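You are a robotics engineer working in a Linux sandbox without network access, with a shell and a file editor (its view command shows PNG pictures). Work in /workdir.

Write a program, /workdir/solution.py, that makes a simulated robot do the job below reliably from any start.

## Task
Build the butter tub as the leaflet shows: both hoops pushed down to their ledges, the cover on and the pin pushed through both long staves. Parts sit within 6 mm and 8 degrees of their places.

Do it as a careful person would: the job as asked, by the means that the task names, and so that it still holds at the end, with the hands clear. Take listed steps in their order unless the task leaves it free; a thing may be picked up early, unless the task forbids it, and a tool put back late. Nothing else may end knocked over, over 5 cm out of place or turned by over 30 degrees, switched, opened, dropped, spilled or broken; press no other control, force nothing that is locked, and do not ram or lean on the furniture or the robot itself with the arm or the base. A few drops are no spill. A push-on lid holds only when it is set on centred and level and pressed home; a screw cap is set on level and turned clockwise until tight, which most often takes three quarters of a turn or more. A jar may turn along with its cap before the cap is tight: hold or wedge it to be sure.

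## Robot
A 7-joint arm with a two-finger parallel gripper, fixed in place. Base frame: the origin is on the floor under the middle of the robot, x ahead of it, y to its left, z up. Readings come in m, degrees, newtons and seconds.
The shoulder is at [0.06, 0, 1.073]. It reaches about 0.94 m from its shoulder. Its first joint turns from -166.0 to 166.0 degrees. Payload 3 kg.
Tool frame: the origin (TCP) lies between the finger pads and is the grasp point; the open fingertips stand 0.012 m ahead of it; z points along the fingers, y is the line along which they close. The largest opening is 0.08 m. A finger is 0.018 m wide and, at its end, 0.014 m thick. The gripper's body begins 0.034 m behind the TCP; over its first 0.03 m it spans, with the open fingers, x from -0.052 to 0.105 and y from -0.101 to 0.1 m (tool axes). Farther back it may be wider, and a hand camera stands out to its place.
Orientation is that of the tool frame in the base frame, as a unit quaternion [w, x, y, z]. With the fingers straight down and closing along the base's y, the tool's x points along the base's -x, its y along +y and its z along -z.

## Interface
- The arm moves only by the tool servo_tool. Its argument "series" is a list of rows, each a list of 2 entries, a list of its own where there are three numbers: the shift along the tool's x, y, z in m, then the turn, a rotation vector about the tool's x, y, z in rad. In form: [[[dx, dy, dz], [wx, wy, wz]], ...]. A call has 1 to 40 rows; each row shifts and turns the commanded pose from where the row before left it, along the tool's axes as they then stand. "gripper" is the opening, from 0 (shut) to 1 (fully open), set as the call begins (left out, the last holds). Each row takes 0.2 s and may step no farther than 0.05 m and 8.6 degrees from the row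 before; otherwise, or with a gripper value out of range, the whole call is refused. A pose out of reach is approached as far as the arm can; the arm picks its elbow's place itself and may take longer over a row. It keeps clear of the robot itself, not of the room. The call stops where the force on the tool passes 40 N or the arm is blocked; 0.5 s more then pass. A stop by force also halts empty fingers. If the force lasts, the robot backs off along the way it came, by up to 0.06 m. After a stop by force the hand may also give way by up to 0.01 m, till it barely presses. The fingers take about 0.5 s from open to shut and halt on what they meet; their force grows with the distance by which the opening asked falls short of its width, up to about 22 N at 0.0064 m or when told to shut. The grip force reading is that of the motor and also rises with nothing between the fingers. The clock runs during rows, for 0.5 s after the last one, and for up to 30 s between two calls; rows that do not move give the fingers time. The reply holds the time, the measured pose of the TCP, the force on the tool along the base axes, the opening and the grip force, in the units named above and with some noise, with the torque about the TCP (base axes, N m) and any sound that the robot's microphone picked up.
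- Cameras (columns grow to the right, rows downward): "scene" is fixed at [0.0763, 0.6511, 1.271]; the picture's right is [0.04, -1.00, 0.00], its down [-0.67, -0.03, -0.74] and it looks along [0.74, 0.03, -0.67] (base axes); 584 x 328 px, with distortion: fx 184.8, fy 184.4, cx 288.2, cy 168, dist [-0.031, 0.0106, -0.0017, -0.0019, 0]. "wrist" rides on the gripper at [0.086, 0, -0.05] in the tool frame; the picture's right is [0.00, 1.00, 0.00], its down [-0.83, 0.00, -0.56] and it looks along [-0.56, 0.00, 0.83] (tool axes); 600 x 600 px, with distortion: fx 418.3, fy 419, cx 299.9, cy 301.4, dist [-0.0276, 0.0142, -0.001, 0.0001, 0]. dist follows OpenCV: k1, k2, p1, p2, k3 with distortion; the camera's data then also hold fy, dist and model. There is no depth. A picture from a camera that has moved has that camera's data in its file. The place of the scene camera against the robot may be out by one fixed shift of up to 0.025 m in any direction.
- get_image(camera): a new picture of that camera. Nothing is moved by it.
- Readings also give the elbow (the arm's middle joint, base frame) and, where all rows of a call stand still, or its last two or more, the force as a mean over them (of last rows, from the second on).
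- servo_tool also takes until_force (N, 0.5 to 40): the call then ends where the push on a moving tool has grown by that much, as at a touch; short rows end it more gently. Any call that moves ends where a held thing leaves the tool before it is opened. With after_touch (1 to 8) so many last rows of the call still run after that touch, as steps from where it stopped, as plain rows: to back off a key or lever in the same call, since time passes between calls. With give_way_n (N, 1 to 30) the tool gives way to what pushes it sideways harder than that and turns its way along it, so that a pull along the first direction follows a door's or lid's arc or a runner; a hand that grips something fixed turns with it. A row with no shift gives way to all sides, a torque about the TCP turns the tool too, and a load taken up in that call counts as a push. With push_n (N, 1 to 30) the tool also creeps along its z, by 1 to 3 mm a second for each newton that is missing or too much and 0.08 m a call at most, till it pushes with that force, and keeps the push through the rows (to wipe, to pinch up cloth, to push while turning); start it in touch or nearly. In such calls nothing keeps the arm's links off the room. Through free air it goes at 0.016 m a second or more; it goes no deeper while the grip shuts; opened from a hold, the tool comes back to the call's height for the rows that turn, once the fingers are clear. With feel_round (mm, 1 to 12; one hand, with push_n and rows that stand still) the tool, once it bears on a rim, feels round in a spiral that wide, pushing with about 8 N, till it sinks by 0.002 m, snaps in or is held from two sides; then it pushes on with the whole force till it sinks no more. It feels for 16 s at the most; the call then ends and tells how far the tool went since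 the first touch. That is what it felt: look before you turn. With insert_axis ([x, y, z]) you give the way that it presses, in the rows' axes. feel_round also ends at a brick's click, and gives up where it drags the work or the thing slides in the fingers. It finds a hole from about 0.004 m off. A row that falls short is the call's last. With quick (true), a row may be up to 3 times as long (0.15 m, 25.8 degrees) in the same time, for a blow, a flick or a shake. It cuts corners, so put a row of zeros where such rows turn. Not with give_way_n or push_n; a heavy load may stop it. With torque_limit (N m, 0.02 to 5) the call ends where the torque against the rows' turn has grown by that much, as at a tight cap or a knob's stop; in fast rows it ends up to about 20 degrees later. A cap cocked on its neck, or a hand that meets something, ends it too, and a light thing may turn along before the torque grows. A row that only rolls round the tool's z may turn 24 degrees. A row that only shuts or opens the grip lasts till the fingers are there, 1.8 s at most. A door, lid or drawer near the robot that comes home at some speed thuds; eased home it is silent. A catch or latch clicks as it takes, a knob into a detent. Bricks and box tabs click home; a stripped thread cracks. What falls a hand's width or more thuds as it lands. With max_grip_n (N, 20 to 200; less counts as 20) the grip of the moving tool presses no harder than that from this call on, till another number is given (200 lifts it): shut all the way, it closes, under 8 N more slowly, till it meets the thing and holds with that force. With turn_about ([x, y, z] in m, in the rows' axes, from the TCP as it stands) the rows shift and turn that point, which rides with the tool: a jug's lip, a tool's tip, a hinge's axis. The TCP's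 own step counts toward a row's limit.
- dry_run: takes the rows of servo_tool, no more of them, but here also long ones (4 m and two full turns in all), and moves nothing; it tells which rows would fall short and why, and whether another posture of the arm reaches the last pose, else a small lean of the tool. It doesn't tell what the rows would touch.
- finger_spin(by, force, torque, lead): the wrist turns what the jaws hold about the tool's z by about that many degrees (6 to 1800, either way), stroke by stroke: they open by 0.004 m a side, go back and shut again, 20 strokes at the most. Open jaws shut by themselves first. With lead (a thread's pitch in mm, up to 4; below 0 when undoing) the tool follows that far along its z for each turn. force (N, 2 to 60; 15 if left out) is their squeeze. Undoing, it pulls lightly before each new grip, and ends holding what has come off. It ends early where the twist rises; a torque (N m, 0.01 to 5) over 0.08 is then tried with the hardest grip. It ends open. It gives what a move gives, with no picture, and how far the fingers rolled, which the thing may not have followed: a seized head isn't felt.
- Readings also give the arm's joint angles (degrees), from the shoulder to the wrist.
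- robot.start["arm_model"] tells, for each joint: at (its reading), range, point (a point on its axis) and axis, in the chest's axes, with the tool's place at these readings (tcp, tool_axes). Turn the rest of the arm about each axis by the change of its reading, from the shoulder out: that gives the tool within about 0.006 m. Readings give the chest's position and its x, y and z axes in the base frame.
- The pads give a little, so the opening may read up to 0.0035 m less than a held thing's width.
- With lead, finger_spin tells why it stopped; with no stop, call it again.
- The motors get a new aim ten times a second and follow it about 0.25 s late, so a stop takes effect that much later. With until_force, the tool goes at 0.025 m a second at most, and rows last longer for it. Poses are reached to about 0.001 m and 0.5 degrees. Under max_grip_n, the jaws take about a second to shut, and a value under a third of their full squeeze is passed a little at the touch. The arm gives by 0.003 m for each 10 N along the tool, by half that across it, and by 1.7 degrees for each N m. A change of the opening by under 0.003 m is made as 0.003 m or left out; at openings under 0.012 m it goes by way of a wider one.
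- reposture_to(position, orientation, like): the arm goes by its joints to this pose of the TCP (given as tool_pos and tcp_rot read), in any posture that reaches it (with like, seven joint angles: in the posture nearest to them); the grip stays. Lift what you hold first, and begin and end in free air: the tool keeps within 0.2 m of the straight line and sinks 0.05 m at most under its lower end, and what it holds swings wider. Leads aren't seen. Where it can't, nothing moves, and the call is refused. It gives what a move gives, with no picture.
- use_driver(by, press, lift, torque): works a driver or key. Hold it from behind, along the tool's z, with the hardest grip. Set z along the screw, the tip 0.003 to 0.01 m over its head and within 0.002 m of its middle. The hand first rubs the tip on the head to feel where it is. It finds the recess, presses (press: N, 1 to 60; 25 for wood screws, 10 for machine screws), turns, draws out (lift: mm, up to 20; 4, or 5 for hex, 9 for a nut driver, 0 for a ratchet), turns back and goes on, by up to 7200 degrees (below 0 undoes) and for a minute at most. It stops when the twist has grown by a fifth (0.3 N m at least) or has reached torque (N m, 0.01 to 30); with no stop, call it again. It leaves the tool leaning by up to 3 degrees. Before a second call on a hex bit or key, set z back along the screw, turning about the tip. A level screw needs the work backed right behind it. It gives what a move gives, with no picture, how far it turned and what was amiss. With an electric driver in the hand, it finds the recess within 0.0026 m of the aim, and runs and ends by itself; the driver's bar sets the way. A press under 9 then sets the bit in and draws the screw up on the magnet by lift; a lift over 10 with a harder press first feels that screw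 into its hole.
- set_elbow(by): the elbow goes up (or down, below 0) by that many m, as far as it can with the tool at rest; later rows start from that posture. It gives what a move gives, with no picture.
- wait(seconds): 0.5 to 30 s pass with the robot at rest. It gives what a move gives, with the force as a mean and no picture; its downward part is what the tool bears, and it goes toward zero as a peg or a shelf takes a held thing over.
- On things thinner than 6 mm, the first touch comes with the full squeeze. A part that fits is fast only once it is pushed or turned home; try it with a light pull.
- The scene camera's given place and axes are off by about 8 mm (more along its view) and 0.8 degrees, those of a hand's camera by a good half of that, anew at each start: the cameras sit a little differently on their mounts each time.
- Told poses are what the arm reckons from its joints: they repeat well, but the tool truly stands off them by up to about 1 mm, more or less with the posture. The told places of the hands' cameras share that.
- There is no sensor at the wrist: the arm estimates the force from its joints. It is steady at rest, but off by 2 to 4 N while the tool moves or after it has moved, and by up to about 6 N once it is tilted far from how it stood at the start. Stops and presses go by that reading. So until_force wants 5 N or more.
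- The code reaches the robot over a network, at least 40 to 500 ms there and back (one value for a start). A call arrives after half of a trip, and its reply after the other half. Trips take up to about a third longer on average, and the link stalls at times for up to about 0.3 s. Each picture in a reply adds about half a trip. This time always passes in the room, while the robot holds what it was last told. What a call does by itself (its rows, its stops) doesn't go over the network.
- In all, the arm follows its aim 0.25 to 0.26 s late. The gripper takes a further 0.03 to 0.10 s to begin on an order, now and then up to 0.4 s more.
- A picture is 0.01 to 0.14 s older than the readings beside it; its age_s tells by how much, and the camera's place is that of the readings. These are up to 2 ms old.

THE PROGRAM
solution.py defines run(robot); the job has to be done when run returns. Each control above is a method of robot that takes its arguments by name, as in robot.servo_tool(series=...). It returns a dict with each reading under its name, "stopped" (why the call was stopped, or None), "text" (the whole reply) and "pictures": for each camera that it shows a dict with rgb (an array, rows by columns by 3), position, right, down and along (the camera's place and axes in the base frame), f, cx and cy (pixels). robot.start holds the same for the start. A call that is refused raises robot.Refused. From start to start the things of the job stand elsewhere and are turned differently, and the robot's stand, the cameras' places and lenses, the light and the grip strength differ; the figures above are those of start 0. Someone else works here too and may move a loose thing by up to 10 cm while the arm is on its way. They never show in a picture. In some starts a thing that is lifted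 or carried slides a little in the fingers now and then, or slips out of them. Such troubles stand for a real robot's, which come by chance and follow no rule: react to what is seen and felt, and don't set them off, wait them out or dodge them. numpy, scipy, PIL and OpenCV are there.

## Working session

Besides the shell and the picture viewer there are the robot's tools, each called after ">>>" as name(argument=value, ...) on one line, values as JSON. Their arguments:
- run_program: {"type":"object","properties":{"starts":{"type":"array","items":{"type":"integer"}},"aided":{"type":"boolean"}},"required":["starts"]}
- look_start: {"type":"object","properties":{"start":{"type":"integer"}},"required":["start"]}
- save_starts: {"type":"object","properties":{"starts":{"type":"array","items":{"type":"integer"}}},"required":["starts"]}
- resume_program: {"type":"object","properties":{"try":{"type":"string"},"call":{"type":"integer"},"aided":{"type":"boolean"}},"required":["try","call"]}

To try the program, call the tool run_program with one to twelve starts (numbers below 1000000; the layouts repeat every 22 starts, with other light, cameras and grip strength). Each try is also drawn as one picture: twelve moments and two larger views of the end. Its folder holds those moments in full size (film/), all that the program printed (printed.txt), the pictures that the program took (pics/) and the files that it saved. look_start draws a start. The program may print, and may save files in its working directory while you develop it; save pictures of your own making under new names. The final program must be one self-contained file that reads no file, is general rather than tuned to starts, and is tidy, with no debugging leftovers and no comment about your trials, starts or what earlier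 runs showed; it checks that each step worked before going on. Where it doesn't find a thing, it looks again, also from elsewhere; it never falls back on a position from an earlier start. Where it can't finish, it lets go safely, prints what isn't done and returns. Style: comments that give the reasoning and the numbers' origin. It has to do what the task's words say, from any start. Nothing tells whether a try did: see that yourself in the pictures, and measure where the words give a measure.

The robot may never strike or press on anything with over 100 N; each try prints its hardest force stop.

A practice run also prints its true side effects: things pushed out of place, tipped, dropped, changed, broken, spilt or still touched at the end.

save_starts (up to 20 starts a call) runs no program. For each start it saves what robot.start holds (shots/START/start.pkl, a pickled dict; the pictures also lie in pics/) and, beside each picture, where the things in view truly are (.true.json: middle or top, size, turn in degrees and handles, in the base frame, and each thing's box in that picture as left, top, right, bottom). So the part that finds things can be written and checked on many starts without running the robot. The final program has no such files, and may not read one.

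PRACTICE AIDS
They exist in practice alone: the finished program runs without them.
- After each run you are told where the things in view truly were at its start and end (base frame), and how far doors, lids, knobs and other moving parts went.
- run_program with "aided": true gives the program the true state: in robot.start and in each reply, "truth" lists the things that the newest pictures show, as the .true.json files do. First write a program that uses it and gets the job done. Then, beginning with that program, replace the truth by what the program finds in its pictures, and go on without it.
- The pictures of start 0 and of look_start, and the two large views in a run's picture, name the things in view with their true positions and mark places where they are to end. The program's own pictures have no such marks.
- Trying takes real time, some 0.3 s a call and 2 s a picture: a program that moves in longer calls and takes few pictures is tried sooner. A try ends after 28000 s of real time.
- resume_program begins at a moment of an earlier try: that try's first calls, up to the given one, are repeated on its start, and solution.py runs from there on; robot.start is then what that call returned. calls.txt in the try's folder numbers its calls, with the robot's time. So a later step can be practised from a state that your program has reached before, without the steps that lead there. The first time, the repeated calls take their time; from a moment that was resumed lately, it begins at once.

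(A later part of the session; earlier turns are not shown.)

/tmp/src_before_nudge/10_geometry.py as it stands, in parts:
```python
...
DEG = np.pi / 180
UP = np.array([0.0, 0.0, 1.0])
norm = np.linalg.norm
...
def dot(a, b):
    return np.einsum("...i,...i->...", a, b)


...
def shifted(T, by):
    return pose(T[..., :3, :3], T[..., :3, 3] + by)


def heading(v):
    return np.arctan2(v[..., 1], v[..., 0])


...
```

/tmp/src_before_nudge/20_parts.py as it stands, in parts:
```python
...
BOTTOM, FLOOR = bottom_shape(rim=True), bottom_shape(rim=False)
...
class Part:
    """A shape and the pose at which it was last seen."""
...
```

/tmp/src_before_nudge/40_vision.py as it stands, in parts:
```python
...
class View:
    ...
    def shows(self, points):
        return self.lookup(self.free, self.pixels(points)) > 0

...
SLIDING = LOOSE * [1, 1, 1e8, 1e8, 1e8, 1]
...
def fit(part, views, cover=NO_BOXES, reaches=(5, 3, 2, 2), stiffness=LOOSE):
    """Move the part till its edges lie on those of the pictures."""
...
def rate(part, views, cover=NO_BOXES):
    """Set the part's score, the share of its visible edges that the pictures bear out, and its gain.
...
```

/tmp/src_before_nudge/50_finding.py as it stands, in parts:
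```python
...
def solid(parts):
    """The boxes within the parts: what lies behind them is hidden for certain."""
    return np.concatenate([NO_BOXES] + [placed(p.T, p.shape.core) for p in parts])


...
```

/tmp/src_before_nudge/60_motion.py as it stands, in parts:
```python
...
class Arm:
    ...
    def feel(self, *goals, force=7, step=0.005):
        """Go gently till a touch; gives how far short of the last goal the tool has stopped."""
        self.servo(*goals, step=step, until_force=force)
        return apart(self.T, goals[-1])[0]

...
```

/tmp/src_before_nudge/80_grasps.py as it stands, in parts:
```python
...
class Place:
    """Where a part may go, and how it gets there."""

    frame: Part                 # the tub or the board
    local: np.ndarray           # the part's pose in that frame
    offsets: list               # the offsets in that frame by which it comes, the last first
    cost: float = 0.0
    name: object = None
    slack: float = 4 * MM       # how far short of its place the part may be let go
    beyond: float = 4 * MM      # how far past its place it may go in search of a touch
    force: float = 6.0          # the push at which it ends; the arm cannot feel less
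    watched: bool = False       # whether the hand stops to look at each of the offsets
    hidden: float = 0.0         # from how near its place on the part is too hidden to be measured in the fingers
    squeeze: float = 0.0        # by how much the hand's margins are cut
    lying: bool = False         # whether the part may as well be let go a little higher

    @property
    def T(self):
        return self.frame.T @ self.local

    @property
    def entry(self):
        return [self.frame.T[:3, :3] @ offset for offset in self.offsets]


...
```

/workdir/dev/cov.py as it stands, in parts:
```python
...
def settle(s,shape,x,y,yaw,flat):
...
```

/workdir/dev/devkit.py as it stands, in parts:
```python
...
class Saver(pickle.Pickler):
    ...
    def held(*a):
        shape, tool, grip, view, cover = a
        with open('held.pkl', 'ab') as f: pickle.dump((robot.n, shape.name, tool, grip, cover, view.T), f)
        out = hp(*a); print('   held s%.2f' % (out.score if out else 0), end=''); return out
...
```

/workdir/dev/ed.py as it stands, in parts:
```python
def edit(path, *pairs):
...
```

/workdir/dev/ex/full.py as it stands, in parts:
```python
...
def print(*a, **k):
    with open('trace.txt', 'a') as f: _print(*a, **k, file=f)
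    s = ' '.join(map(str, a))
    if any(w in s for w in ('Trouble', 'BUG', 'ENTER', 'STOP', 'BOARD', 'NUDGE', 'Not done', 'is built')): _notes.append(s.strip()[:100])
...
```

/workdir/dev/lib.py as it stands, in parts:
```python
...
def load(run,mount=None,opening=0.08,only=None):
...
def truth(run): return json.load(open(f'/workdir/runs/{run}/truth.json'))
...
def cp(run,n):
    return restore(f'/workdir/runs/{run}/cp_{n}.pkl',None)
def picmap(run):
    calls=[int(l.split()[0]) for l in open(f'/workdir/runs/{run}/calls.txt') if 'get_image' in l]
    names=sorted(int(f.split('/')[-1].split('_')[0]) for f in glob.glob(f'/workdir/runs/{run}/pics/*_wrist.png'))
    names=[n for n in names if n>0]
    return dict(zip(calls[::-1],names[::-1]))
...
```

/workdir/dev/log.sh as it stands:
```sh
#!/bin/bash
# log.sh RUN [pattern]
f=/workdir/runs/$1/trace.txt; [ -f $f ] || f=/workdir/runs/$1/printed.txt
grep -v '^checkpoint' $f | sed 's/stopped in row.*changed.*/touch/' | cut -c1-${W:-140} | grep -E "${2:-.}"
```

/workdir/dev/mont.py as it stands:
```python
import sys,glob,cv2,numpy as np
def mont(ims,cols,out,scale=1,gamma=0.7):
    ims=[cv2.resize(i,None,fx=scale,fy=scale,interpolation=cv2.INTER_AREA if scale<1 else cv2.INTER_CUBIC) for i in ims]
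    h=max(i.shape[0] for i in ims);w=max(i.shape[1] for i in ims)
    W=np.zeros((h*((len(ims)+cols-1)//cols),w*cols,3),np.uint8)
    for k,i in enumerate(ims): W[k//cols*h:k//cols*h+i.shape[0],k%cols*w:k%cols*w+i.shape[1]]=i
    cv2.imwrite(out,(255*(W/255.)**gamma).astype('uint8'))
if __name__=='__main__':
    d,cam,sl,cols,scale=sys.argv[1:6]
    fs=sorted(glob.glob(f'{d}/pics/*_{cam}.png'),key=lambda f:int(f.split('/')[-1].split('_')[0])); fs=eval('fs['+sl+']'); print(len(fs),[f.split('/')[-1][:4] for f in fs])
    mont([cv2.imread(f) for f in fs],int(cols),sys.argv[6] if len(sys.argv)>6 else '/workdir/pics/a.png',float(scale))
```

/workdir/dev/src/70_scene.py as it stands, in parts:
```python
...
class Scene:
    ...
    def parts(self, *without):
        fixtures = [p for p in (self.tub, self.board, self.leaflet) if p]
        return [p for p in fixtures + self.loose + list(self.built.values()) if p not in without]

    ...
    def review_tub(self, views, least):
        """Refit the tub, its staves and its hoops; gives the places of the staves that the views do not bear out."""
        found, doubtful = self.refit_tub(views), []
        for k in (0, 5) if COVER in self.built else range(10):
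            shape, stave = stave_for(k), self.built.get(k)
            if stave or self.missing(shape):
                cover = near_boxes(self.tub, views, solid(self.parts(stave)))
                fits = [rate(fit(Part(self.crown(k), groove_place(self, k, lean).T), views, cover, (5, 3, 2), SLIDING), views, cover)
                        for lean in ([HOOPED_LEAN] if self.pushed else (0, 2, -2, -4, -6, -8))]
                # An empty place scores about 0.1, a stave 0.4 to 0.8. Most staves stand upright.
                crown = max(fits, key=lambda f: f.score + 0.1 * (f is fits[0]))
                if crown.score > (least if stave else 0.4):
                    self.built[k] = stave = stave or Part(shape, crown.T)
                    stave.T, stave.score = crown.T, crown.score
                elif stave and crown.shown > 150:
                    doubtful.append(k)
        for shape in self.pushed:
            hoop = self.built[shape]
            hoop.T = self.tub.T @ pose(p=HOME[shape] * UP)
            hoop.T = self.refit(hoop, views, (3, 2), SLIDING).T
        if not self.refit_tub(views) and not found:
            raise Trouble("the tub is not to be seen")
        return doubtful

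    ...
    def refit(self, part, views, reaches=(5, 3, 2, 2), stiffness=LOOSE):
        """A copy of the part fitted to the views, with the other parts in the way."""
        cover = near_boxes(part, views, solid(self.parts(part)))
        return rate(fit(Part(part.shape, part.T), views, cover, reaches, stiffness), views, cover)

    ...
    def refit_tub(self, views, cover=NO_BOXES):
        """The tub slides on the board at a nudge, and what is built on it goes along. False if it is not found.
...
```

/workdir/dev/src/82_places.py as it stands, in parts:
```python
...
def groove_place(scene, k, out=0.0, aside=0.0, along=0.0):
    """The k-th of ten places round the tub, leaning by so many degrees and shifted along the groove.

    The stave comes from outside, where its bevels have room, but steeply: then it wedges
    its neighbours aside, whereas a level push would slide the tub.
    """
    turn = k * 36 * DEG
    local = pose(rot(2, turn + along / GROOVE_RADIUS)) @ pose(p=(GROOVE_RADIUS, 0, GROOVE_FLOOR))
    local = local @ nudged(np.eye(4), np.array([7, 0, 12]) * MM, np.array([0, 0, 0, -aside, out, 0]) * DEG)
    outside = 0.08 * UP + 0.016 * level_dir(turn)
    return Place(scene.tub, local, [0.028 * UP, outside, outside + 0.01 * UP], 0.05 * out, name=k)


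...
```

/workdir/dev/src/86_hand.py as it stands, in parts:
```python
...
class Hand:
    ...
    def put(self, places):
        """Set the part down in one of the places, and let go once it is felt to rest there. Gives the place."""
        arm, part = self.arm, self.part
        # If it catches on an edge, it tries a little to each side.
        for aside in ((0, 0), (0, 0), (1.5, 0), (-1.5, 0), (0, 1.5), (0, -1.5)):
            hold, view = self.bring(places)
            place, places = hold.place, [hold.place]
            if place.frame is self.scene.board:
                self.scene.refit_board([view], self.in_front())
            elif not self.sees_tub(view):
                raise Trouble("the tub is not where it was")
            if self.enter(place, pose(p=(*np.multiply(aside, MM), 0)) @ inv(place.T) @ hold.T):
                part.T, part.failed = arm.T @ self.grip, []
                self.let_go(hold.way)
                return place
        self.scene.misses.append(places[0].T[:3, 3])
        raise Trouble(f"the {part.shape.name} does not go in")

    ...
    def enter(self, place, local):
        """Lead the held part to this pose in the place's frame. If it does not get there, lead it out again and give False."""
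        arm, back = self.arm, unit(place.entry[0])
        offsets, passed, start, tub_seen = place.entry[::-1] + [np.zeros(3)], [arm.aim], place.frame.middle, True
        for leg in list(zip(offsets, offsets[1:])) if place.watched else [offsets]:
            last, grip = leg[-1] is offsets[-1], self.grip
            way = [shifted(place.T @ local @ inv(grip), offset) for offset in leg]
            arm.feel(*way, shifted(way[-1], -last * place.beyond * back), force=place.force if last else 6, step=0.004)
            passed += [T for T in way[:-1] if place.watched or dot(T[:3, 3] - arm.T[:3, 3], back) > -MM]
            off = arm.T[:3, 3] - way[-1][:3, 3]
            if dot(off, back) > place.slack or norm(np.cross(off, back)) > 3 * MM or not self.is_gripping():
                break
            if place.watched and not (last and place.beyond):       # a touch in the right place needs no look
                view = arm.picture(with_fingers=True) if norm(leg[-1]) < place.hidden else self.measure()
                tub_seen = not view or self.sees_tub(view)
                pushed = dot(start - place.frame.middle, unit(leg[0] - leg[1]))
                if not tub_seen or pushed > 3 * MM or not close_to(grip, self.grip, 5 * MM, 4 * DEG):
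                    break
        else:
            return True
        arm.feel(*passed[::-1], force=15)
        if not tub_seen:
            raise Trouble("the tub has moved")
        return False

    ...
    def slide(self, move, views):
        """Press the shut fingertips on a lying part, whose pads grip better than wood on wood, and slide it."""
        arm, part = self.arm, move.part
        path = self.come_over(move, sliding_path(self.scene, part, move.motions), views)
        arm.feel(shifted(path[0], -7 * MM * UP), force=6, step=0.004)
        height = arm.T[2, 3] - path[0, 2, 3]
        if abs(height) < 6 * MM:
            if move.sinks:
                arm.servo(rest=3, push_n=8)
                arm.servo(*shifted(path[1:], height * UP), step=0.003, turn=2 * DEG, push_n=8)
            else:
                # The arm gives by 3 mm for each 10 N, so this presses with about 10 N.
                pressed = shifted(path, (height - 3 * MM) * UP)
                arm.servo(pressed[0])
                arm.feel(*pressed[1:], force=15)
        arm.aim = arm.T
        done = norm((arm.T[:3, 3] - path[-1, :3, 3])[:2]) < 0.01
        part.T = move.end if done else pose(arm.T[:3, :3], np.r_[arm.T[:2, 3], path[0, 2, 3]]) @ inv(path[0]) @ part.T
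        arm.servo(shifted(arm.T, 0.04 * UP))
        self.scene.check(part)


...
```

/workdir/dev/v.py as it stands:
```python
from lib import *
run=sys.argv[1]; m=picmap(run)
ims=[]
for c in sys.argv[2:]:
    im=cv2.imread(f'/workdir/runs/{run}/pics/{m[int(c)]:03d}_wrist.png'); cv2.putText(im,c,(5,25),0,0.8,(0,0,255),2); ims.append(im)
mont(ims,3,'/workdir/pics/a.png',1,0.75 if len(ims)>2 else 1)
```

```bash
cd /workdir/dev; cat > tr.py <<'EOF'
import json,sys,numpy as np
run=sys.argv[1]; names=sys.argv[2:]; last={}
for l in open(f'/workdir/runs/{run}/truth.txt'):
    n,T=json.loads(l)
    for x in T:
        if any(k in x['name'] for k in names):
            c=np.r_[x['centre'],x['yaw']/500]
            if x['name'] not in last or np.abs(c-last[x['name']][1]).max()>0.0025:
                print('seen',last.get(x['name'],[0,0,0])[2],'->',n,x['name'],x['centre'],x['yaw']); last[x['name']]=[n,c,n]
            last[x['name']][2]=n
EOF
python tr.py 045_start264 board bottom; python tr.py 045_start271 board bottom;  W=200 ./log.sh 045_start264 'MOVE|STOP|Trouble|BOARD|feel short' | head -50; grep -n "40 N\|force" ../runs/045_start264/calls.txt | head
```

```text
seen 0 -> 2 stave board [0.559, 0.219, 0.736] -45.0
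seen 0 -> 2 tub bottom [0.594, 0.255, 0.744] -45.0
seen 130 -> 139 stave board [0.586, 0.192, 0.736] -44.0
seen 130 -> 139 tub bottom [0.62, 0.229, 0.744] -44.0
seen 0 -> 2 stave board [0.488, 0.431, 0.736] -45.0
seen 0 -> 2 tub bottom [0.523, 0.467, 0.744] -45.0
seen 244 -> 249 tub bottom [0.529, 0.469, 0.744] -47.0
seen 290 -> 294 tub bottom [0.555, 0.468, 0.799] -49.0
seen 294 -> 299 tub bottom [0.569, 0.468, 0.744] -52.0
[92 t124 c44] MOVE short stave (-110,-23,63) up [ 0. -0.  1.] -> None (-375,5,62) c1.4
[119 t195 c47] MOVE short stave (6,-164,16) up [ 0.82 -0.58  0.  ] -> slide -10 (226,-164,7) cinf
   feel short 11.7 F [0.3 1.3 1.4] touch
  [133 t220 c47] STOP servo_tool [-0.9  1.4 -0.3] stopped in row 21: the force on the tool passed its limit at 40 N (the readings are from after the stop); the commanded pose is now the measured one
[164 t261 c57] Trouble: the short stave was not where it had been seen
[164 t261 c59] MOVE long stave (-534,39,-3) up [1.   0.01 0.  ] -> 0 (64,-0,95) c0.9
   feel short 25.1 F [-1.2  2.3  3.1] touch
[193 t320 c60] Trouble: the tub is not where it was
   feel short 23.2 F [ 0.8  1.5 -0.2] touch
   feel short 23.1 F [-0.8  2.  -0.9] touch
   feel short 22.9 F [0.2 1.5 0.8] touch
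   feel short 22.9 F [0.9 2.3 0.7] touch
   feel short 22.6 F [ 0.3  2.6 -1.4] touch
   feel short 23.2 F [1.1 1.9 0.3] touch
[221 t365 c62] Trouble: the long stave does not go in
   feel short 4.3 F [-0.6  1.4  3.2] touch
[242 t399 c66] MOVE long stave (191,-149,10) up [ 1. -0. -0.] -> 0 (101,2,95) c0.6
   feel short 3.9 F [-0.8  1.7  2.5] touch
[278 t456 c69] MOVE long stave (-391,90,4) up [-0.99 -0.12 -0.07] -> None (-155,5,90) c2.4
   BOARD moved [37.6  0.1  0. ] [ 0.  -0.   1.2]
[308 t501 c84] Trouble: the long stave was not where it had been seen
[308 t501 c85] MOVE long stave (-392,91,5) up [-0.99 -0.09 -0.07] -> None (-155,5,90) c2.1
[334 t556 c88] MOVE long stave (-155,5,90) up [0. 0. 1.] -> 5 (-27,-0,95) c0.3
[364 t593 c104] Trouble: the long stave was not where it had been seen
[364 t593 c114] MOVE short stave (-66,-134,22) up [0.97 0.05 0.26] -> None (-320,-135,62) c2.5
   feel short 1.2 F [0.5 2.3 0.9] touch
[391 t662 c117] MOVE short stave (-73,-99,9) up [-0.99  0.15  0.01] -> None (-210,-135,62) c3.5
   feel short 1.1 F [0.2 1.2 3.2] touch
   feel short 1.2 F [0.1 2.  3.9] touch
[421 t712 c120] MOVE long stave (-148,5,90) up [0.1 0.  1. ] -> 5 (-27,-0,95) c0.4
[446 t750 c122] Trouble: the tub is not where it was
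   feel short 1.4 F [-1.2  1.1  1.9] touch
[461 t774 c126] MOVE long stave (-155,5,90) up [-0.  0.  1.] -> 5 (-65,1,95) c0.3
   feel short 4.2 F [-0.9  0.4  1.6] touch
[500 t843 c130] MOVE short stave (-375,5,63) up [0. 0. 1.] -> 1 (50,39,68) c1.5
   feel short 3.0 F [-0.2  0.9  2. ] touch
[534 t899 c133] MOVE short stave (-210,-135,63) up [ 0. -0.  1.] -> 4 (-53,40,68) c1.5
   feel short 3.5 F [0.1 0.9 2. ] touch
[566 t951 c136] MOVE short stave (-320,-135,63) up [-0.  0.  1.] -> 2 (18,61,68) c0.5
   feel short 4.1 F [0.4 1.  1.2] touch
[602 t1012 c139] MOVE short stave (-327,55,63) up [0. 0. 1.] -> 3 (-21,61,68) c0.5
   feel short 3.6 F [-0.2  0.7  1.3] touch
[636 t1073 c144] MOVE short stave (-288,43,24) up [-0.95  0.06  0.3 ] -> None (-375,5,62) c1.9
   feel short 1.1 F [-0.9  1.8  3.3] touch
[663 t1121 c146] MOVE short stave (-374,4,62) up [0.   0.01 1.  ] -> 6 (-53,-38,68) c1.6
   feel short 3.4 F [ 0.  -0.2  1.4] touch
[698 t1182 c150] MOVE short stave (-254,-92,23) up [-0.96  0.06  0.28] -> None (-320,5,62) c1.9
[728 t1237 c152] MOVE short stave (-320,5,62) up [-0.  0.  1.] -> 9 (50,-39,68) c1.5
   feel short 3.7 F [-0.5  1.7  0.4] touch
[764 t1295 c155] MOVE short stave (2,-162,7) up [ 1.   -0.01  0.  ] -> None (-320,5,62) c2.1
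```

```bash
cd /workdir/dev && W=200 ./log.sh 045_start271 | awk '/^\[1[6-9][0-9] /{p=1} p' | head -90
```

```text
[187 t296 c65] MOVE long stave (-265,5,90) up [ 0.   -0.01  1.  ] -> 5 (-64,-2,95) c0.2
   update long stave True s0.79 2 [ 0.3 -0.1 -0.2] [ 0.4 -3.7  0.3]
  take w8 at [  4.   0. 151.] way [ 0.  0. -1.] down -1.00 
   glance [ 0.1 -0.  -0.1]
   held s0.78   [206 t323 c66] in hand gap 7.5 True [1.3 0.7 0.2] [ 0.  -0.5 -0.4]
   held s0.75   [209 t326 c66] in hand gap 7.5 True [-0.5 -0.4 -0.3] [-0.   0.   0.2]
   tub True s0.71 [-0.1 -0.2 -0. ] [-0.  0. -0.]
   feel short 3.7 F [ 1.8 -2.   2.8] touch
   tub True s0.61 [-0.1  0.  -0. ] [-0.  -0.  -0.1]
   tub True s0.70 [ 0. -0. -0.] [-0. -0. -0.]
  TUB doubt [] 0:0.72(-0.9,-2.1) 5:0.71(-0.8,0.0)
[222 t351 c68] MOVE short stave (-156,-136,63) up [-0.  0.  1.] -> 1 (51,40,68) c1.3
   update short stave True s0.80 2 [ 0.2  0.2 -0. ] [-0.1 -0.1  0.2]
  take w8 at [  4.   0. 117.] way [ 0.   -0.1  -0.99] down -0.99 
   glance [ 0.3 -0.2 -0.3]
   held s0.74   [239 t377 c69] in hand gap 7.2 True [-0.6 -0.1  0.7] [ 0.3  0.3 -0.4]
   held s0.70   [244 t386 c70] in hand gap 7.2 True [ 0.4 -1.7  0.8] [-0.7  0.4 -0.4]
   tub True s0.67 [-0.2  0.1  0. ] [-0.  0.  0.]
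   feel short 16.0 F [ 0.1 -1.1 -0.5] touch
  [246 t396 c70] ENTER FAILED
   held s0.69   [249 t398 c70] in hand gap 7.2 True [-0.2  1.8 -1.3] [ 0.4 -0.1  0.5]
   held s0.69   [251 t400 c70] in hand gap 7.2 True [ 0.  -0.1  0.1] [-0. -0. -0.]
   tub False s0.52 [0. 0. 0.] [0. 0. 0.]
[251 t400 c71] Trouble: the tub is not where it was
   held s0.71   [256 t409 c71] in hand gap 7.2 True [-0.6  0.5  0.3] [ 0.3  0.  -0.2]
   feel short 1.3 F [ 0.1 -1.7  1.7] touch
   tub True s0.61 [3.5 5.4 0. ] [0.  0.  0.2]
   tub True s0.71 [-0. -0. -0.] [-0.  0.  0.]
  TUB doubt [] 0:0.82(-0.9,-2.1) 5:0.78(-1.1,-1.9)
[268 t431 c75] MOVE short stave (-155,-135,63) up [-0.  0.  1.] -> 1 (54,46,68) c1.3
   update short stave True s0.88 2 [-0.3 -0.2 -0.1] [ 0.  -0.2  0.3]
  take w8 at [  4.   0. 117.] way [ 0.   -0.1  -0.99] down -0.99 
   glance [ 0. -0.  0.]
   held s0.75   [285 t459 c76] in hand gap 7.2 True [-1.5 -0.4  0.1] [ 0.   0.4 -0.5]
   held s0.69   [290 t468 c77] in hand gap 7.2 True [ 0.9 -1.2  0.2] [-0.5  0.1 -0.3]
   tub True s0.66 [ 0.2 -0.3 -0. ] [-0.  0.  0.]
   feel short 15.0 F [ 0.9 -1.8 -0.5] touch
  [292 t478 c77] ENTER FAILED
   held s0.71   [294 t479 c77] in hand gap 7.2 True [ 0.6  0.5 -0.1] [ 0.  -0.2 -0. ]
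   tub False s0.12 [0. 0. 0.] [0. 0. 0.]
[294 t479 c77] Trouble: the tub is not where it was
   held s0.69   [299 t488 c78] in hand gap 7.2 True [-2.1  1.2  0.1] [0.6 0.5 0.3]
   held s0.70   [301 t490 c78] in hand gap 7.2 True [-0.1 -0.  -0.1] [-0. -0.  0.]
   feel short 1.4 F [-1.  -2.3  0.2] touch
   tub True s0.45 [29. 27.  0.] [ 0.   0.  -8.6]
   tub True s0.45 [-0. -0. -0.] [ 0.   0.  -0.1]
  TUB doubt [0, 5] 0:0.82(-0.9,-2.1) 5:0.78(-1.1,-1.9)
   tub True s0.42 [-0.   0.2 -0. ] [-0.  -0.  -0.2]
   tub True s0.42 [-0. -0. -0.] [-0. -0.  0.]
  TUB doubt [0, 5] 0:0.82(-0.9,-2.1) 5:0.78(-1.1,-1.9)
   update light hoop False s0.78 6 [0. 0. 0.] [0. 0. 0.]
   update pin True s0.49 6 [  6.7   1.2 -10.9] [-4.5 -2.7  0.3]
[337 t540 c86] SEARCH 7 missing {} strays 3 UNSEEN [('short stave', [-336.0, -80.0, 16.0], 81), ('locking pin', [109.0, -155.0, 8.0], 90)] UNTRUE []
[337 t540 c87] MOVE long stave (179,23,19) up [ 0.99  0.01 -0.13] -> None (-265,5,90) c2.5
   update long stave True s0.90 2 [-0.1 -0.2  0.2] [-0.  -0.   0.8]
  take w38 at [ 10.   0. 109.] way [-0.98  0.   -0.17] down -0.95 
   glance [-0.  -0.1  0.1]
   held s0.73   [354 t570 c88] in hand gap 36.9 True [-0.1 -0.4  0. ] [-0.2  0.1  0. ]
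   held s0.73   [359 t580 c88] in hand gap 36.6 True [ 6.   0.4 -0.5] [ 0.3 -1.9  3.3]
   held s0.73   [362 t582 c89] in hand gap 36.6 True [ 0.1  0.1 -0.2] [-0.  -0.1  0.2]
   feel short 1.6 F [ 1.  -2.3  4.4] None
[365 t590 c90] MOVE long stave (97,-84,12) up [-1.   -0.02  0.05] -> None (-210,-135,90) c3.2
   update long stave True s0.90 2 [ 0.  -0.1  0.1] [ 0.   0.  -0.7]
  take w38 at [ -1.   0. 127.] way [ 0.79  0.   -0.62] down -0.82 
   glance [ 0.1 -0.1 -0.1]
   held s0.70   [386 t621 c91] in hand gap 37.2 True [-0.5 -0.7 -0.5] [-0.6 -0.1  0.7]
   held s0.48   [393 t633 c92] in hand gap 37.2 True [-0.3 -0.2  0.6] [ 0.1 -0.1 -0.6]
   feel short 1.6 F [ 2.  -0.8  2.5] touch
[396 t642 c93] MOVE light hoop (198,40,9) up [-0. -0.  1.] -> None (215,-50,9) c2.9
   update light hoop True s0.73 2 [ 0.4 -0.8 -0.2] [ 0.2 -0.2 -0. ]
  take w5 at [69.  0. 21.] way [ 0.  0. -1.] down -1.00 
   glance [ 0.2 -0.2  0.1]
   held s0.72   [415 t670 c93] in hand gap 3.9 True [0.9 0.5 0.4] [-0.1 -0.2  0. ]
   held s0.62   [419 t674 c94] in hand gap 3.9 True [-0.5  0.4 -0.2] [-0.1  0.1 -0. ]
   feel short 4.3 F [ 1.  -2.7  1.5] touch
[422 t684 c95] MOVE long stave (-264,5,90) up [-0.   -0.01  1.  ] -> 0 (95,26,95) c0.2
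   update long stave True s0.66 2 [-0.2  0.5 -0.5] [ 0.3 -3.6  0. ]
  take w8 at [  4.   0. 151.] way [ 0.  0. -1.] down -1.00 
   glance [-0.  -0.   0.2]
   held s0.71   [440 t708 c96] in hand gap 7.2 True [ 0.4 -0.3  0.6] [ 0.2 -0.2 -0.3]
   held s0.72   [444 t712 c96] in hand gap 7.2 True [ 0.3 -0.3  0.6] [ 0.1  0.  -0.3]
   tub True s0.70 [ 0.1 -0.   0. ] [-0. -0.  0.]
   feel short 5.4 F [ 0.8 -0.7  1.8] touch
   tub True s0.54 [ 1.  -0.1  0. ] [ 0.  -0.  -0.5]
   tub True s0.69 [ 0. -0.  0.] [0. 0. 0.]
  TUB doubt [] 0:0.78(-0.7,1.2)
[456 t734 c97] MOVE long stave (-210,-136,90) up [0. 0. 1.] -> 5 (-31,41,95) c0.2
   update long stave True s0.81 2 [-0.5  0.3 -0.2] [-0.1  0.1  0.6]
  take w8 at [  4.   0. 151.] way [ 0.  0. -1.] down -1.00 
   glance [ 0.   0.1 -0.1]
```

```bash
cd /workdir/dev && python v.py 045_start271 244 249 251 290 294 299; sed -n '240,252p;286,296p' ../runs/045_start271/calls.txt | cut -c1-200; python - <<'EOF'
import json
for l in open('/workdir/runs/045_start271/truth.txt'):
    n,T=json.loads(l)
    if n in (244,249,290,294,299): print(n,[(x['name'],x['centre'],x['yaw'],x['tilt']) for x in T if 'stave' in x['name'] and x['centre'][2]>0.78 or 'bottom' in x['name']])
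EOF
```

```text
240 379.5 s servo_tool
241 383.3 s reposture_to
242 384.7 s servo_tool
243 385.6 s servo_tool
244 385.9 s get_image
245 391.9 s servo_tool
246 396.2 s servo_tool
247 397.2 s servo_tool
248 398.3 s servo_tool
249 398.5 s get_image
250 399.9 s servo_tool
251 400.2 s get_image
252 402.7 s servo_tool
286 461.6 s servo_tool
287 465.3 s reposture_to
288 466.7 s servo_tool
289 467.6 s servo_tool
290 467.9 s get_image
291 474.1 s servo_tool
292 478.5 s servo_tool
293 479.4 s servo_tool
294 479.7 s get_image
295 482.2 s servo_tool
296 485.9 s reposture_to
244 [('long stave', [0.478, 0.51, 0.825], 137.0, 0), ('short stave', [0.604, 0.458, 0.887], -7.0, 2), ('short stave', [0.24, 0.559, 0.792], -45.0, 0), ('long stave', [0.567, 0.423, 0.825], -45.0, 0), ('short stave', [0.163, 0.636, 0.792], -45.0, 0), ('tub bottom', [0.523, 0.467, 0.744], -45.0, 0)]
249 [('long stave', [0.486, 0.513, 0.825], 134.0, 0), ('short stave', [0.604, 0.46, 0.887], -7.0, 2), ('short stave', [0.24, 0.559, 0.792], -45.0, 0), ('long stave', [0.573, 0.424, 0.825], -45.0, 0), ('short stave', [0.163, 0.636, 0.792], -45.0, 0), ('tub bottom', [0.529, 0.469, 0.744], -47.0, 0)]
290 [('long stave', [0.486, 0.513, 0.825], 134.0, 0), ('short stave', [0.611, 0.46, 0.887], -7.0, 2), ('short stave', [0.24, 0.559, 0.792], -45.0, 0), ('long stave', [0.573, 0.424, 0.825], -45.0, 0), ('short stave', [0.163, 0.636, 0.792], -45.0, 0), ('tub bottom', [0.529, 0.469, 0.744], -47.0, 0)]
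294 [('long stave', [0.482, 0.51, 0.861], 132.0, 23), ('short stave', [0.611, 0.46, 0.888], -7.0, 2), ('short stave', [0.24, 0.559, 0.792], -45.0, 0), ('long stave', [0.564, 0.421, 0.886], -50.0, 23), ('short stave', [0.163, 0.636, 0.792], -45.0, 0), ('tub bottom', [0.555, 0.468, 0.799], -49.0, 21)]
299 [('short stave', [0.319, 0.48, 0.837], 135.0, 1), ('short stave', [0.24, 0.559, 0.792], -45.0, 0), ('short stave', [0.163, 0.636, 0.792], -45.0, 0), ('tub bottom', [0.569, 0.468, 0.744], -52.0, 0)]
```

View /workdir/pics/a.png

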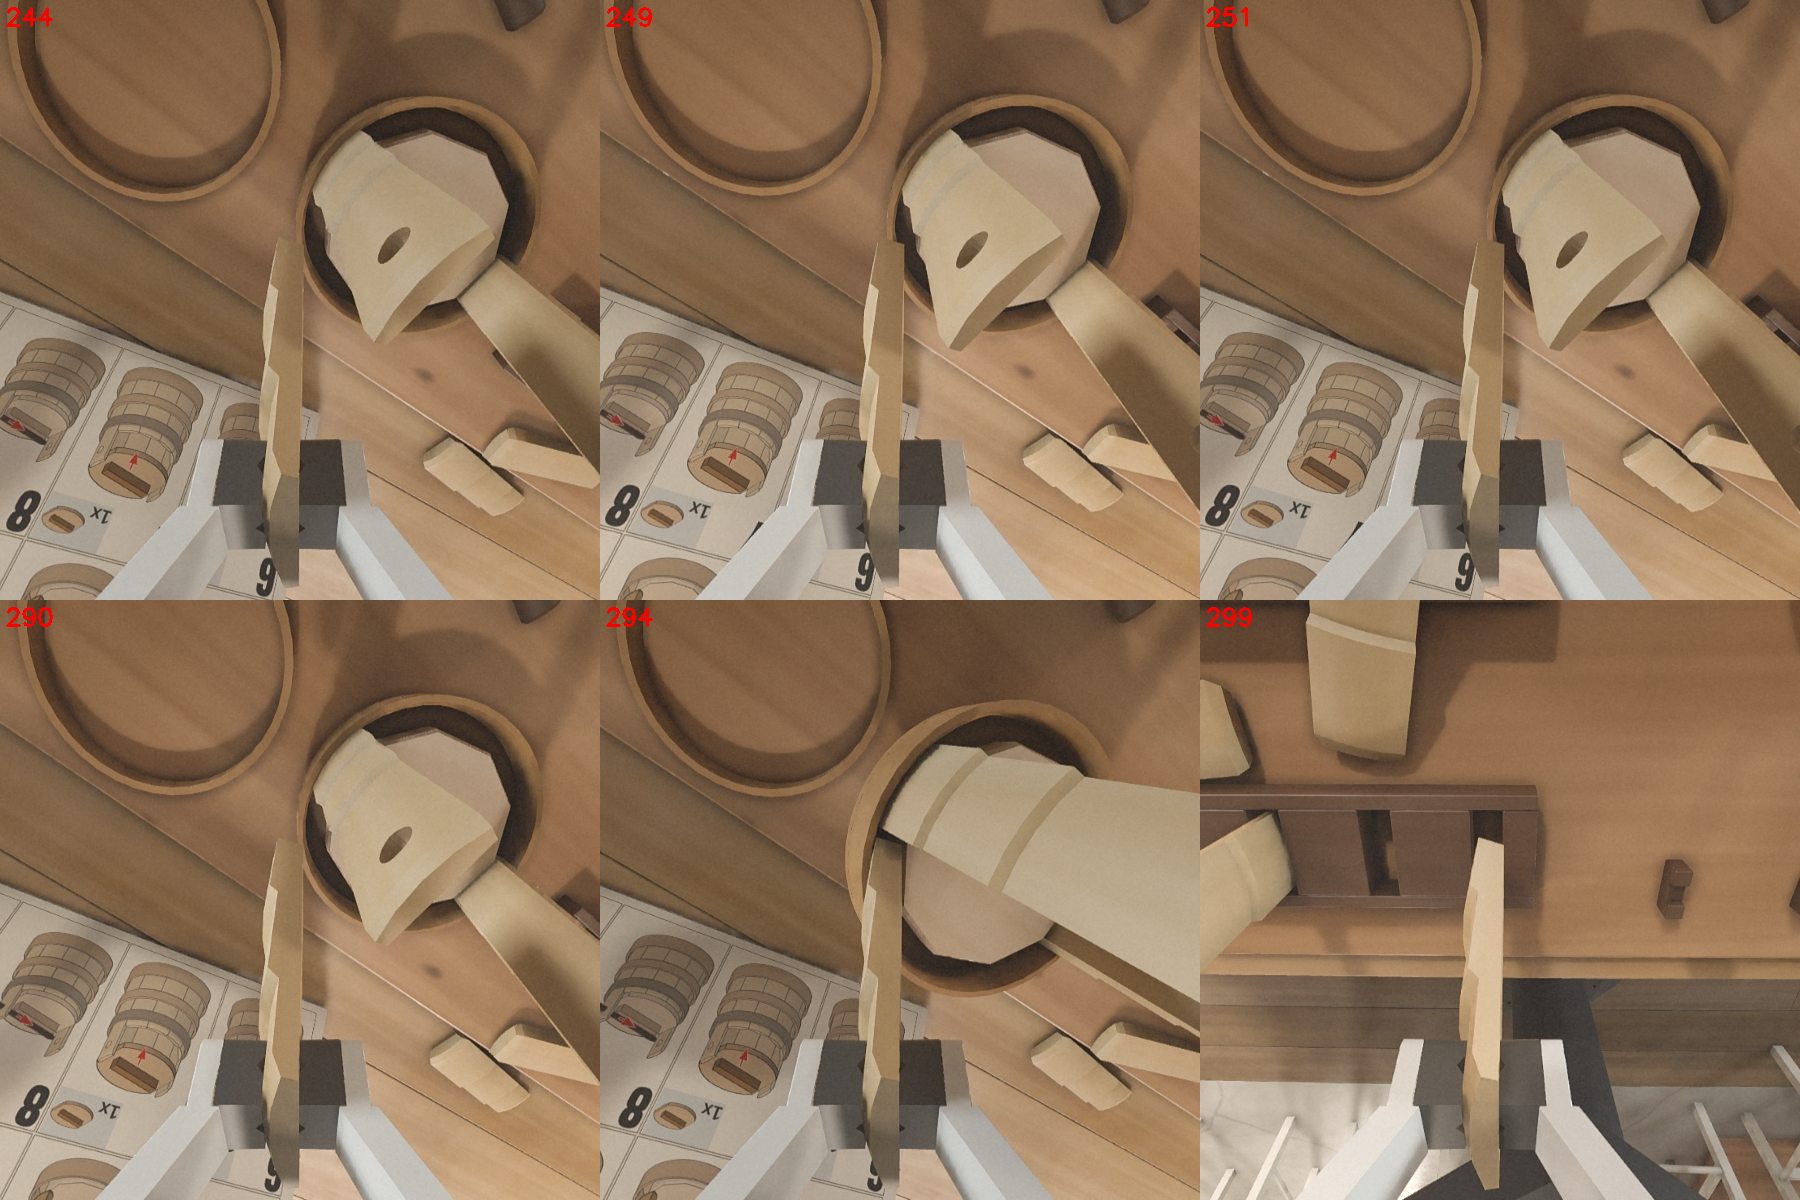

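```bash
cd /workdir/dev && W=200 ./log.sh 045_start271 | head -42; cat > t4.py <<'EOF'
from lib import *
import json
for run in sorted(glob.glob('/workdir/runs/04[135]_start*')):
    run=run.split('/')[-1]
    TT={}
    for l in open(f'/workdir/runs/{run}/truth.txt'):
        n,T=json.loads(l)
        for x in T:
            if 'bottom' in x['name']: TT[n]=x
    out=[]; last=-1
    for n in sorted(int(f.split('_')[-1][:-4]) for f in glob.glob(f'/workdir/runs/{run}/cp_*.pkl')):
        s=cp(run,n).scene
        if s.tub is None or s.board is None or len(s.built)==last or len(s.built)>10: continue
        last=len(s.built); x=TT[max(k for k in TT if k<=n)]
        out.append('%.1f'%((heading(s.tub.T[:3,0])/DEG-x['yaw']+18)%36-18))
    print(run,' '.join(out))
EOF
python t4.py
```

```text
CAL [ 4.5 -0.5  0.8] [-0.04 -0.14  0.15] [ 0.    0.01  0.07 -0.   -0.02  0.01  0.01] [0.5232 0.467  0.7292] s0.75 0.71
CAL [ 4.3 -0.8  0.4] [-0.09 -0.14  0.11] [ 0.   -0.04  0.09 -0.01 -0.01  0.03  0.01] [0.523  0.4672 0.7301] s0.75 0.61
[91 t114 c56] SEARCH 27 missing {} strays 3 UNSEEN [('address label', [711.0, 79.0, 65.0], 0), ('pasta box', [701.0, -61.0, 20.0], 0), ('wrapped cheese', [681.0, -156.0, 10.0], 0)] UNTRUE []
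[91 t114 c57] MOVE short stave (-107,-10,6) up [-0.99  0.07 -0.07] -> None (-155,-135,63) c3.8
   update short stave True s0.87 2 [ 0.4 -0.4 -0.1] [-0.  -0.1 -0.2]
  take w38 at [ -7.   1. 112.] way [ 0.94 -0.07 -0.34] down -0.91 shallow
   glance [ 0.  -0.1  0.1]
   feel short 1.7 F [ 1.1 -0.4 -1.3] None
   held s0.88   [109 t168 c57] in hand gap 35.7 True [-4.6 -1.  -0.1] [0.2 3.  8.8]
   held s0.82   [115 t177 c57] in hand gap 35.4 True [-0.2 -0.3  0.5] [ 0.  -0.   0.1]
   feel short 1.5 F [ 2.4 -1.5  1.8] touch
[118 t185 c59] MOVE long stave (-370,-10,36) up [0.93 0.22 0.31] -> 0 (64,-0,95) c0.6
   update long stave True s0.80 2 [-0.  -0.1 -0.1] [-0.   0.1  0.1]
  take w38 at [ 11.   0. 110.] way [-0.94  0.   -0.34] down -0.98 
   glance [-0.1 -0.  -0.2]
   held s0.80   [137 t214 c60] in hand gap 37.2 True [ 0.3 -0.6  0.3] [-0.2 -0.5 -0.2]
   held s0.82   [142 t223 c60] in hand gap 36.3 True [ 1.2  1.7 -1.1] [  0.4  -0.3 -10.6]
   held s0.82   [145 t226 c60] in hand gap 36.3 True [ 0.4  0.1 -0.6] [-0.   0.1 -0. ]
   tub True s0.75 [0. 0. 0.] [0. 0. 0.]
   feel short 4.1 F [ 2.9 -3.6  1.2] touch
   tub True s0.56 [ 0.1  0.2 -0. ] [-0.  -0.   1.8]
   tub True s0.68 [ 0.  0. -0.] [-0.  0. -0.]
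  TUB doubt [] 0:0.75(-0.9,-2.2)
[159 t250 c63] MOVE long stave (-437,25,3) up [-0.99  0.07 -0.11] -> None (-265,5,90) c3.0
   update long stave True s0.90 2 [0.2 0.2 0.1] [ 0.2 -0.1  0.3]
  take w38 at [ -4.   1. 141.] way [ 0.86 -0.06 -0.5 ] down -0.81 shallow
   glance [ 0.2 -0.2  0.3]
   held s0.84   [178 t279 c63] in hand gap 36.9 True [ 0.2  0.4 -0.4] [0.1 0.2 0.2]
   held s0.83   [184 t287 c64] in hand gap 36.9 True [-0.5 -0.3  0.5] [-0.  -0.  -0.1]
[187 t296 c65] MOVE long stave (-265,5,90) up [ 0.   -0.01  1.  ] -> 5 (-64,-2,95) c0.2
   update long stave True s0.79 2 [ 0.3 -0.1 -0.2] [ 0.4 -3.7  0.3]
  take w8 at [  4.   0. 151.] way [ 0.  0. -1.] down -1.00 
   glance [ 0.1 -0.  -0.1]
   held s0.78   [206 t323 c66] in hand gap 7.5 True [1.3 0.7 0.2] [ 0.  -0.5 -0.4]
   held s0.75   [209 t326 c66] in hand gap 7.5 True [-0.5 -0.4 -0.3] [-0.   0.   0.2]
   tub True s0.71 [-0.1 -0.2 -0. ] [-0.  0. -0.]
   feel short 3.7 F [ 1.8 -2.   2.8] touch
   tub True s0.61 [-0.1  0.  -0. ] [-0.  -0.  -0.1]
   tub True s0.70 [ 0. -0. -0.] [-0. -0. -0.]
  TUB doubt [] 0:0.72(-0.9,-2.1) 5:0.71(-0.8,0.0)
[222 t351 c68] MOVE short stave (-156,-136,63) up [-0.  0.  1.] -> 1 (51,40,68) c1.3
   update short stave True s0.80 2 [ 0.2  0.2 -0. ] [-0.1 -0.1  0.2]
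041_start0 0.0 0.9 0.8 0.9 1.2 1.3 1.1 1.1 1.0 1.0 1.3
041_start18 -0.1 -0.8 -0.7 -0.8 -0.6 -0.6 -0.7 -0.8 -0.7 -0.7 -0.8
041_start201 0.0 -1.1 -0.9 -1.3 -1.3 -1.3 -1.2 -1.2 -1.2 -1.2 -1.2
041_start214 -0.0 0.1 0.0 -0.0 -0.0 0.0 -0.1 -0.2 -0.1 -0.2 -0.2
041_start230 -0.1 0.5 0.4 0.3 0.3 0.4 0.4 0.3 0.4 0.3 0.3
041_start7 -0.1 -1.3 -1.3 -1.3 -1.2 -1.2 -1.2 -1.3 -1.3
043_start227 0.6 0.2 0.2 0.2 0.8 0.8 0.7 0.4 0.6 0.5 0.4
043_start238 0.1 -0.2 -0.3 -0.3 -0.3 -0.2 -0.2 -0.4 -0.4 -0.4 -0.4
043_start245 0.0 -0.2 -0.2 -0.4 -0.3 -0.2 -0.2 -0.3 -0.3 -0.2 -0.3
043_start252 0.2 -1.0 -1.2 -1.3 -1.2 -1.4 -1.2 -1.2 -1.2
043_start257 -0.0 -1.0 -0.9 -0.8 -0.8 -0.9 -0.9 -1.0 -0.9 -0.9 -1.1
043_start263 0.0 -1.5 -1.5 -1.6 -1.6 -1.5 -1.7 -1.7 -1.8 -1.8 -1.8
045_start264 -0.1 -0.6 -0.6 -0.7 -0.3 -0.1 -0.2 -0.3 -0.3 -0.4 -0.3
045_start265 0.1 0.6 0.8 0.7 0.7 0.8 0.5 0.7 0.9 0.7 0.7
045_start266 -0.1 -1.5 -1.5 -1.6 -1.7 -1.5 -1.7 -1.9 -1.8 -1.9 -1.8
045_start267 -0.0 1.3 1.5 1.2 1.7 1.8 1.8 2.1 2.1 2.1 2.1
045_start268 0.1 -1.2 -0.9 -1.0 -1.0 -1.0 -1.2 -1.2 -1.2 -1.2 -1.2
045_start269 0.1 0.5 0.8 0.7 0.7 0.8 0.7 0.7 0.7 0.6 0.8
045_start270 0.1 -0.9 -0.7 -0.9 -0.8 -0.7 -0.7 -0.7 -0.5 -0.5 -0.3
045_start271 0.1 1.9 1.7 0.1 -0.3 -0.4 -0.5 -0.5 -0.5 -0.4 -0.5 -0.4 -0.4 -0.4
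```

```bash
cd /workdir/dev && cat > t4.py <<'EOF'
from lib import *
import json
for run in sorted(glob.glob('/workdir/runs/04[35]_start*'))[2:]:
    run=run.split('/')[-1]
    TT={}
    for l in open(f'/workdir/runs/{run}/truth.txt'):
        n,T=json.loads(l)
        for x in T:
            if 'bottom' in x['name']: TT[n]=x
    out=[]; last=0; m=picmap(run)
    for n in sorted(int(f.split('_')[-1][:-4]) for f in glob.glob(f'/workdir/runs/{run}/cp_*.pkl')):
        j=cp(run,n); s=j.scene
        if s.tub is None or s.board is None or len(s.built)==last or len(s.built)>10: continue
        last=len(s.built); x=TT[max(k for k in TT if k<=n)]
        calls=sorted(c for c in m if c<=n)[-3:]
        V=load(run,j.arm.calibration,only=[m[c] for c in calls])
        cover=solid(s.parts(s.tub,s.board))
        f=rate(fit(Part(BOTTOM,s.tub.T),V,cover,(5,3,2,2),SLIDING),V,cover)
        e=lambda T:(heading(T[:3,0])/DEG-x['yaw']+18)%36-18
        out.append('%.1f>%.1f(%.2f,%.1f)'%(e(s.tub.T),e(f.T),f.score,norm(f.middle-s.tub.middle)*1e3))
    print(run[4:],' '.join(out),flush=True)
EOF
python t4.py; grep -n "SLIDING\b.*=\|^LOOSE\|^LEVEL\|^STANDING" src/*.py
```

```text
start245 -0.2>0.1(0.71,0.0) -0.2>0.0(0.67,0.1) -0.4>0.1(0.69,0.2) -0.3>0.1(0.65,0.1) -0.2>-0.1(0.61,0.1) -0.2>0.0(0.63,0.1) -0.3>0.2(0.58,0.1) -0.3>0.1(0.51,0.3) -0.2>-0.2(0.45,0.2) -0.3>-0.8(0.36,0.2)
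start252 -1.0>0.4(0.67,0.0) -1.2>0.4(0.66,0.1) -1.3>0.6(0.66,0.0) -1.2>0.6(0.61,0.2) -1.4>0.5(0.58,0.0) -1.2>1.1(0.56,0.2) -1.2>0.7(0.53,0.1) -1.2>0.3(0.54,0.1)
start257 -1.0>-0.2(0.66,0.0) -0.9>-0.3(0.61,0.1) -0.8>0.1(0.62,0.1) -0.8>0.1(0.57,0.0) -0.9>-0.5(0.55,0.0) -0.9>-0.6(0.51,0.1) -1.0>-0.5(0.45,0.1) -0.9>0.2(0.45,0.1) -0.9>-0.2(0.36,0.2) -1.1>0.4(0.30,0.3)
start263 -1.5>0.0(0.70,0.0) -1.5>-0.0(0.69,0.0) -1.6>0.1(0.70,0.1) -1.6>0.1(0.69,0.0) -1.5>0.1(0.64,0.0) -1.7>0.2(0.62,0.1) -1.7>0.1(0.57,0.0) -1.8>-0.1(0.57,0.1) -1.8>0.6(0.47,0.2) -1.8>-0.0(0.38,0.4)
start264 -0.6>0.5(0.64,0.0) -0.6>0.5(0.63,0.0) -0.7>0.6(0.61,0.1) -0.3>0.4(0.61,0.0) -0.1>0.2(0.53,0.3) -0.2>0.5(0.48,0.0) -0.3>0.2(0.42,0.2) -0.3>0.5(0.43,0.1) -0.4>0.4(0.29,0.2) -0.3>-0.3(0.27,0.5)
start265 0.6>-0.0(0.68,0.0) 0.8>0.1(0.67,0.1) 0.7>0.2(0.70,0.1) 0.7>0.4(0.67,0.1) 0.8>0.2(0.61,0.1) 0.5>0.1(0.58,0.2) 0.7>0.2(0.55,0.2) 0.9>0.1(0.57,0.1) 0.7>0.1(0.44,0.2) 0.7>0.2(0.38,0.4)
start266 -1.5>-0.1(0.67,0.0) -1.5>0.1(0.65,0.0) -1.6>-0.5(0.68,0.0) -1.7>0.5(0.65,0.0) -1.5>0.1(0.61,0.1) -1.7>0.3(0.63,0.0) -1.9>-0.1(0.61,0.1) -1.8>-0.3(0.60,0.0) -1.9>-0.3(0.51,0.1) -1.8>-0.4(0.43,0.5)
start267 1.3>0.1(0.68,0.0) 1.5>-0.1(0.67,0.0) 1.2>-0.2(0.66,0.1) 1.7>-0.1(0.66,0.1) 1.8>-0.2(0.57,0.1) 1.8>0.1(0.62,0.0) 2.1>0.2(0.55,0.0) 2.1>-0.2(0.52,0.0) 2.1>0.4(0.45,0.0) 2.1>-0.2(0.34,0.2)
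start268 -1.2>-0.1(0.70,0.0) -0.9>-0.1(0.66,0.1) -1.0>0.0(0.68,0.1) -1.0>0.2(0.66,0.2) -1.0>-0.2(0.59,0.2) -1.2>0.2(0.62,0.4) -1.2>-0.2(0.64,0.1) -1.2>0.0(0.55,0.3) -1.2>-0.0(0.47,0.4) -1.2>-0.3(0.39,0.2)
start269 0.5>0.0(0.64,0.0) 0.8>0.1(0.66,0.1) 0.7>0.2(0.65,0.0) 0.7>0.3(0.65,0.1) 0.8>0.1(0.56,0.1) 0.7>-0.1(0.58,0.1) 0.7>-0.2(0.53,0.0) 0.7>-0.2(0.48,0.1) 0.6>-0.1(0.42,0.3) 0.8>-0.7(0.31,0.3)
start270 -0.9>0.2(0.64,0.0) -0.7>0.3(0.65,0.0) -0.9>-0.0(0.63,0.0) -0.8>0.0(0.64,0.0) -0.7>-0.0(0.56,0.0) -0.7>0.3(0.54,0.1) -0.7>0.1(0.51,0.0) -0.5>-0.3(0.43,0.2) -0.5>-0.1(0.35,0.0) -0.3>2.1(0.36,0.2)
start271 1.9>0.0(0.68,0.0) 1.7>0.1(0.70,0.0) 0.1>0.4(0.64,0.1) -0.3>0.6(0.67,0.0) -0.4>0.6(0.65,0.0) -0.5>0.5(0.66,0.1) -0.5>0.7(0.70,0.1) -0.5>0.5(0.60,0.1) -0.4>0.3(0.61,0.0) -0.5>0.6(0.58,0.1) -0.4>0.4(0.55,0.1) -0.4>0.6(0.52,0.2) -0.4>0.8(0.43,0.2)
src/40_vision.py:209:LOOSE = 1 / np.array([2 * MM] * 3 + [2 * DEG] * 3) ** 2
src/40_vision.py:210:LEVEL = LOOSE * [1, 1, 1, 1e8, 1e8, 1]
src/40_vision.py:211:STANDING = LOOSE * [1, 1, 1e8, 1, 1, 1]
src/40_vision.py:212:SLIDING = LOOSE * [1, 1, 1e8, 1e8, 1e8, 1]
```

```bash
cd /workdir/dev && cat > e1.py <<'EOF'
from ed import edit
edit('src/70_scene.py',
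("""        found, doubtful = self.refit_tub(views), []
""","""        found, doubtful = self.refit_tub(views), []
        # Staves that have settled in the groove may turn that fit by 2 degrees, so the floor counts more while it shows.
        bottom = self.refit(self.tub, views, (5, 3, 2, 2), SLIDING)
        if bottom.score > 0.45 and not self.pushed:
            self.tub.T = bottom.T
"""))
edit('src/80_grasps.py',
("""    force: float = 6.0 ""","""    guided: float = 0.0         # from how near its place on the part finds the rest of its way by itself
    force: float = 6.0 """))
edit('src/82_places.py',
("""    its neighbours aside, whereas a level push would slide the tub.
""","""    its neighbours aside, whereas a level push would slide the tub. The groove is 23 mm deep
    and guides the foot once its 5.5 mm of chamfer are in.
"""),
("0.05 * out, name=k)","0.05 * out, name=k, guided=0.016)"))
edit('src/86_hand.py',
("""                part.T, part.failed = arm.T @ self.grip, []
""","""                held = arm.T @ self.grip
                part.T, part.failed = shifted(held, (place.T[2, 3] - held[2, 3]) * UP), []
"""),
("""            if dot(off, back) > place.slack or""","""            if place.slack < dot(off, back) < place.guided:
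                # It binds. Drawn out again, it might take the tub along, so it gets a firmer push and is left to settle.
                arm.feel(way[-1], force=12, step=0.004)
                return True
            if dot(off, back) > place.slack or"""),
("step=0.003, turn=2 * DEG, push_n=8)","step=0.003, turn=2 * DEG, push_n=8, until_force=9)"))
EOF
python e1.py && sed -i 's/STEPS., 9)/STEPS'"'"', 2)/' ex/res.py && python build.py ex/res.py 045_start264 119 && grep STEPS ex/res.py
```

```text
        if n[0] > int(os.environ.get('STEPS', 2)): raise KeyboardInterrupt
```

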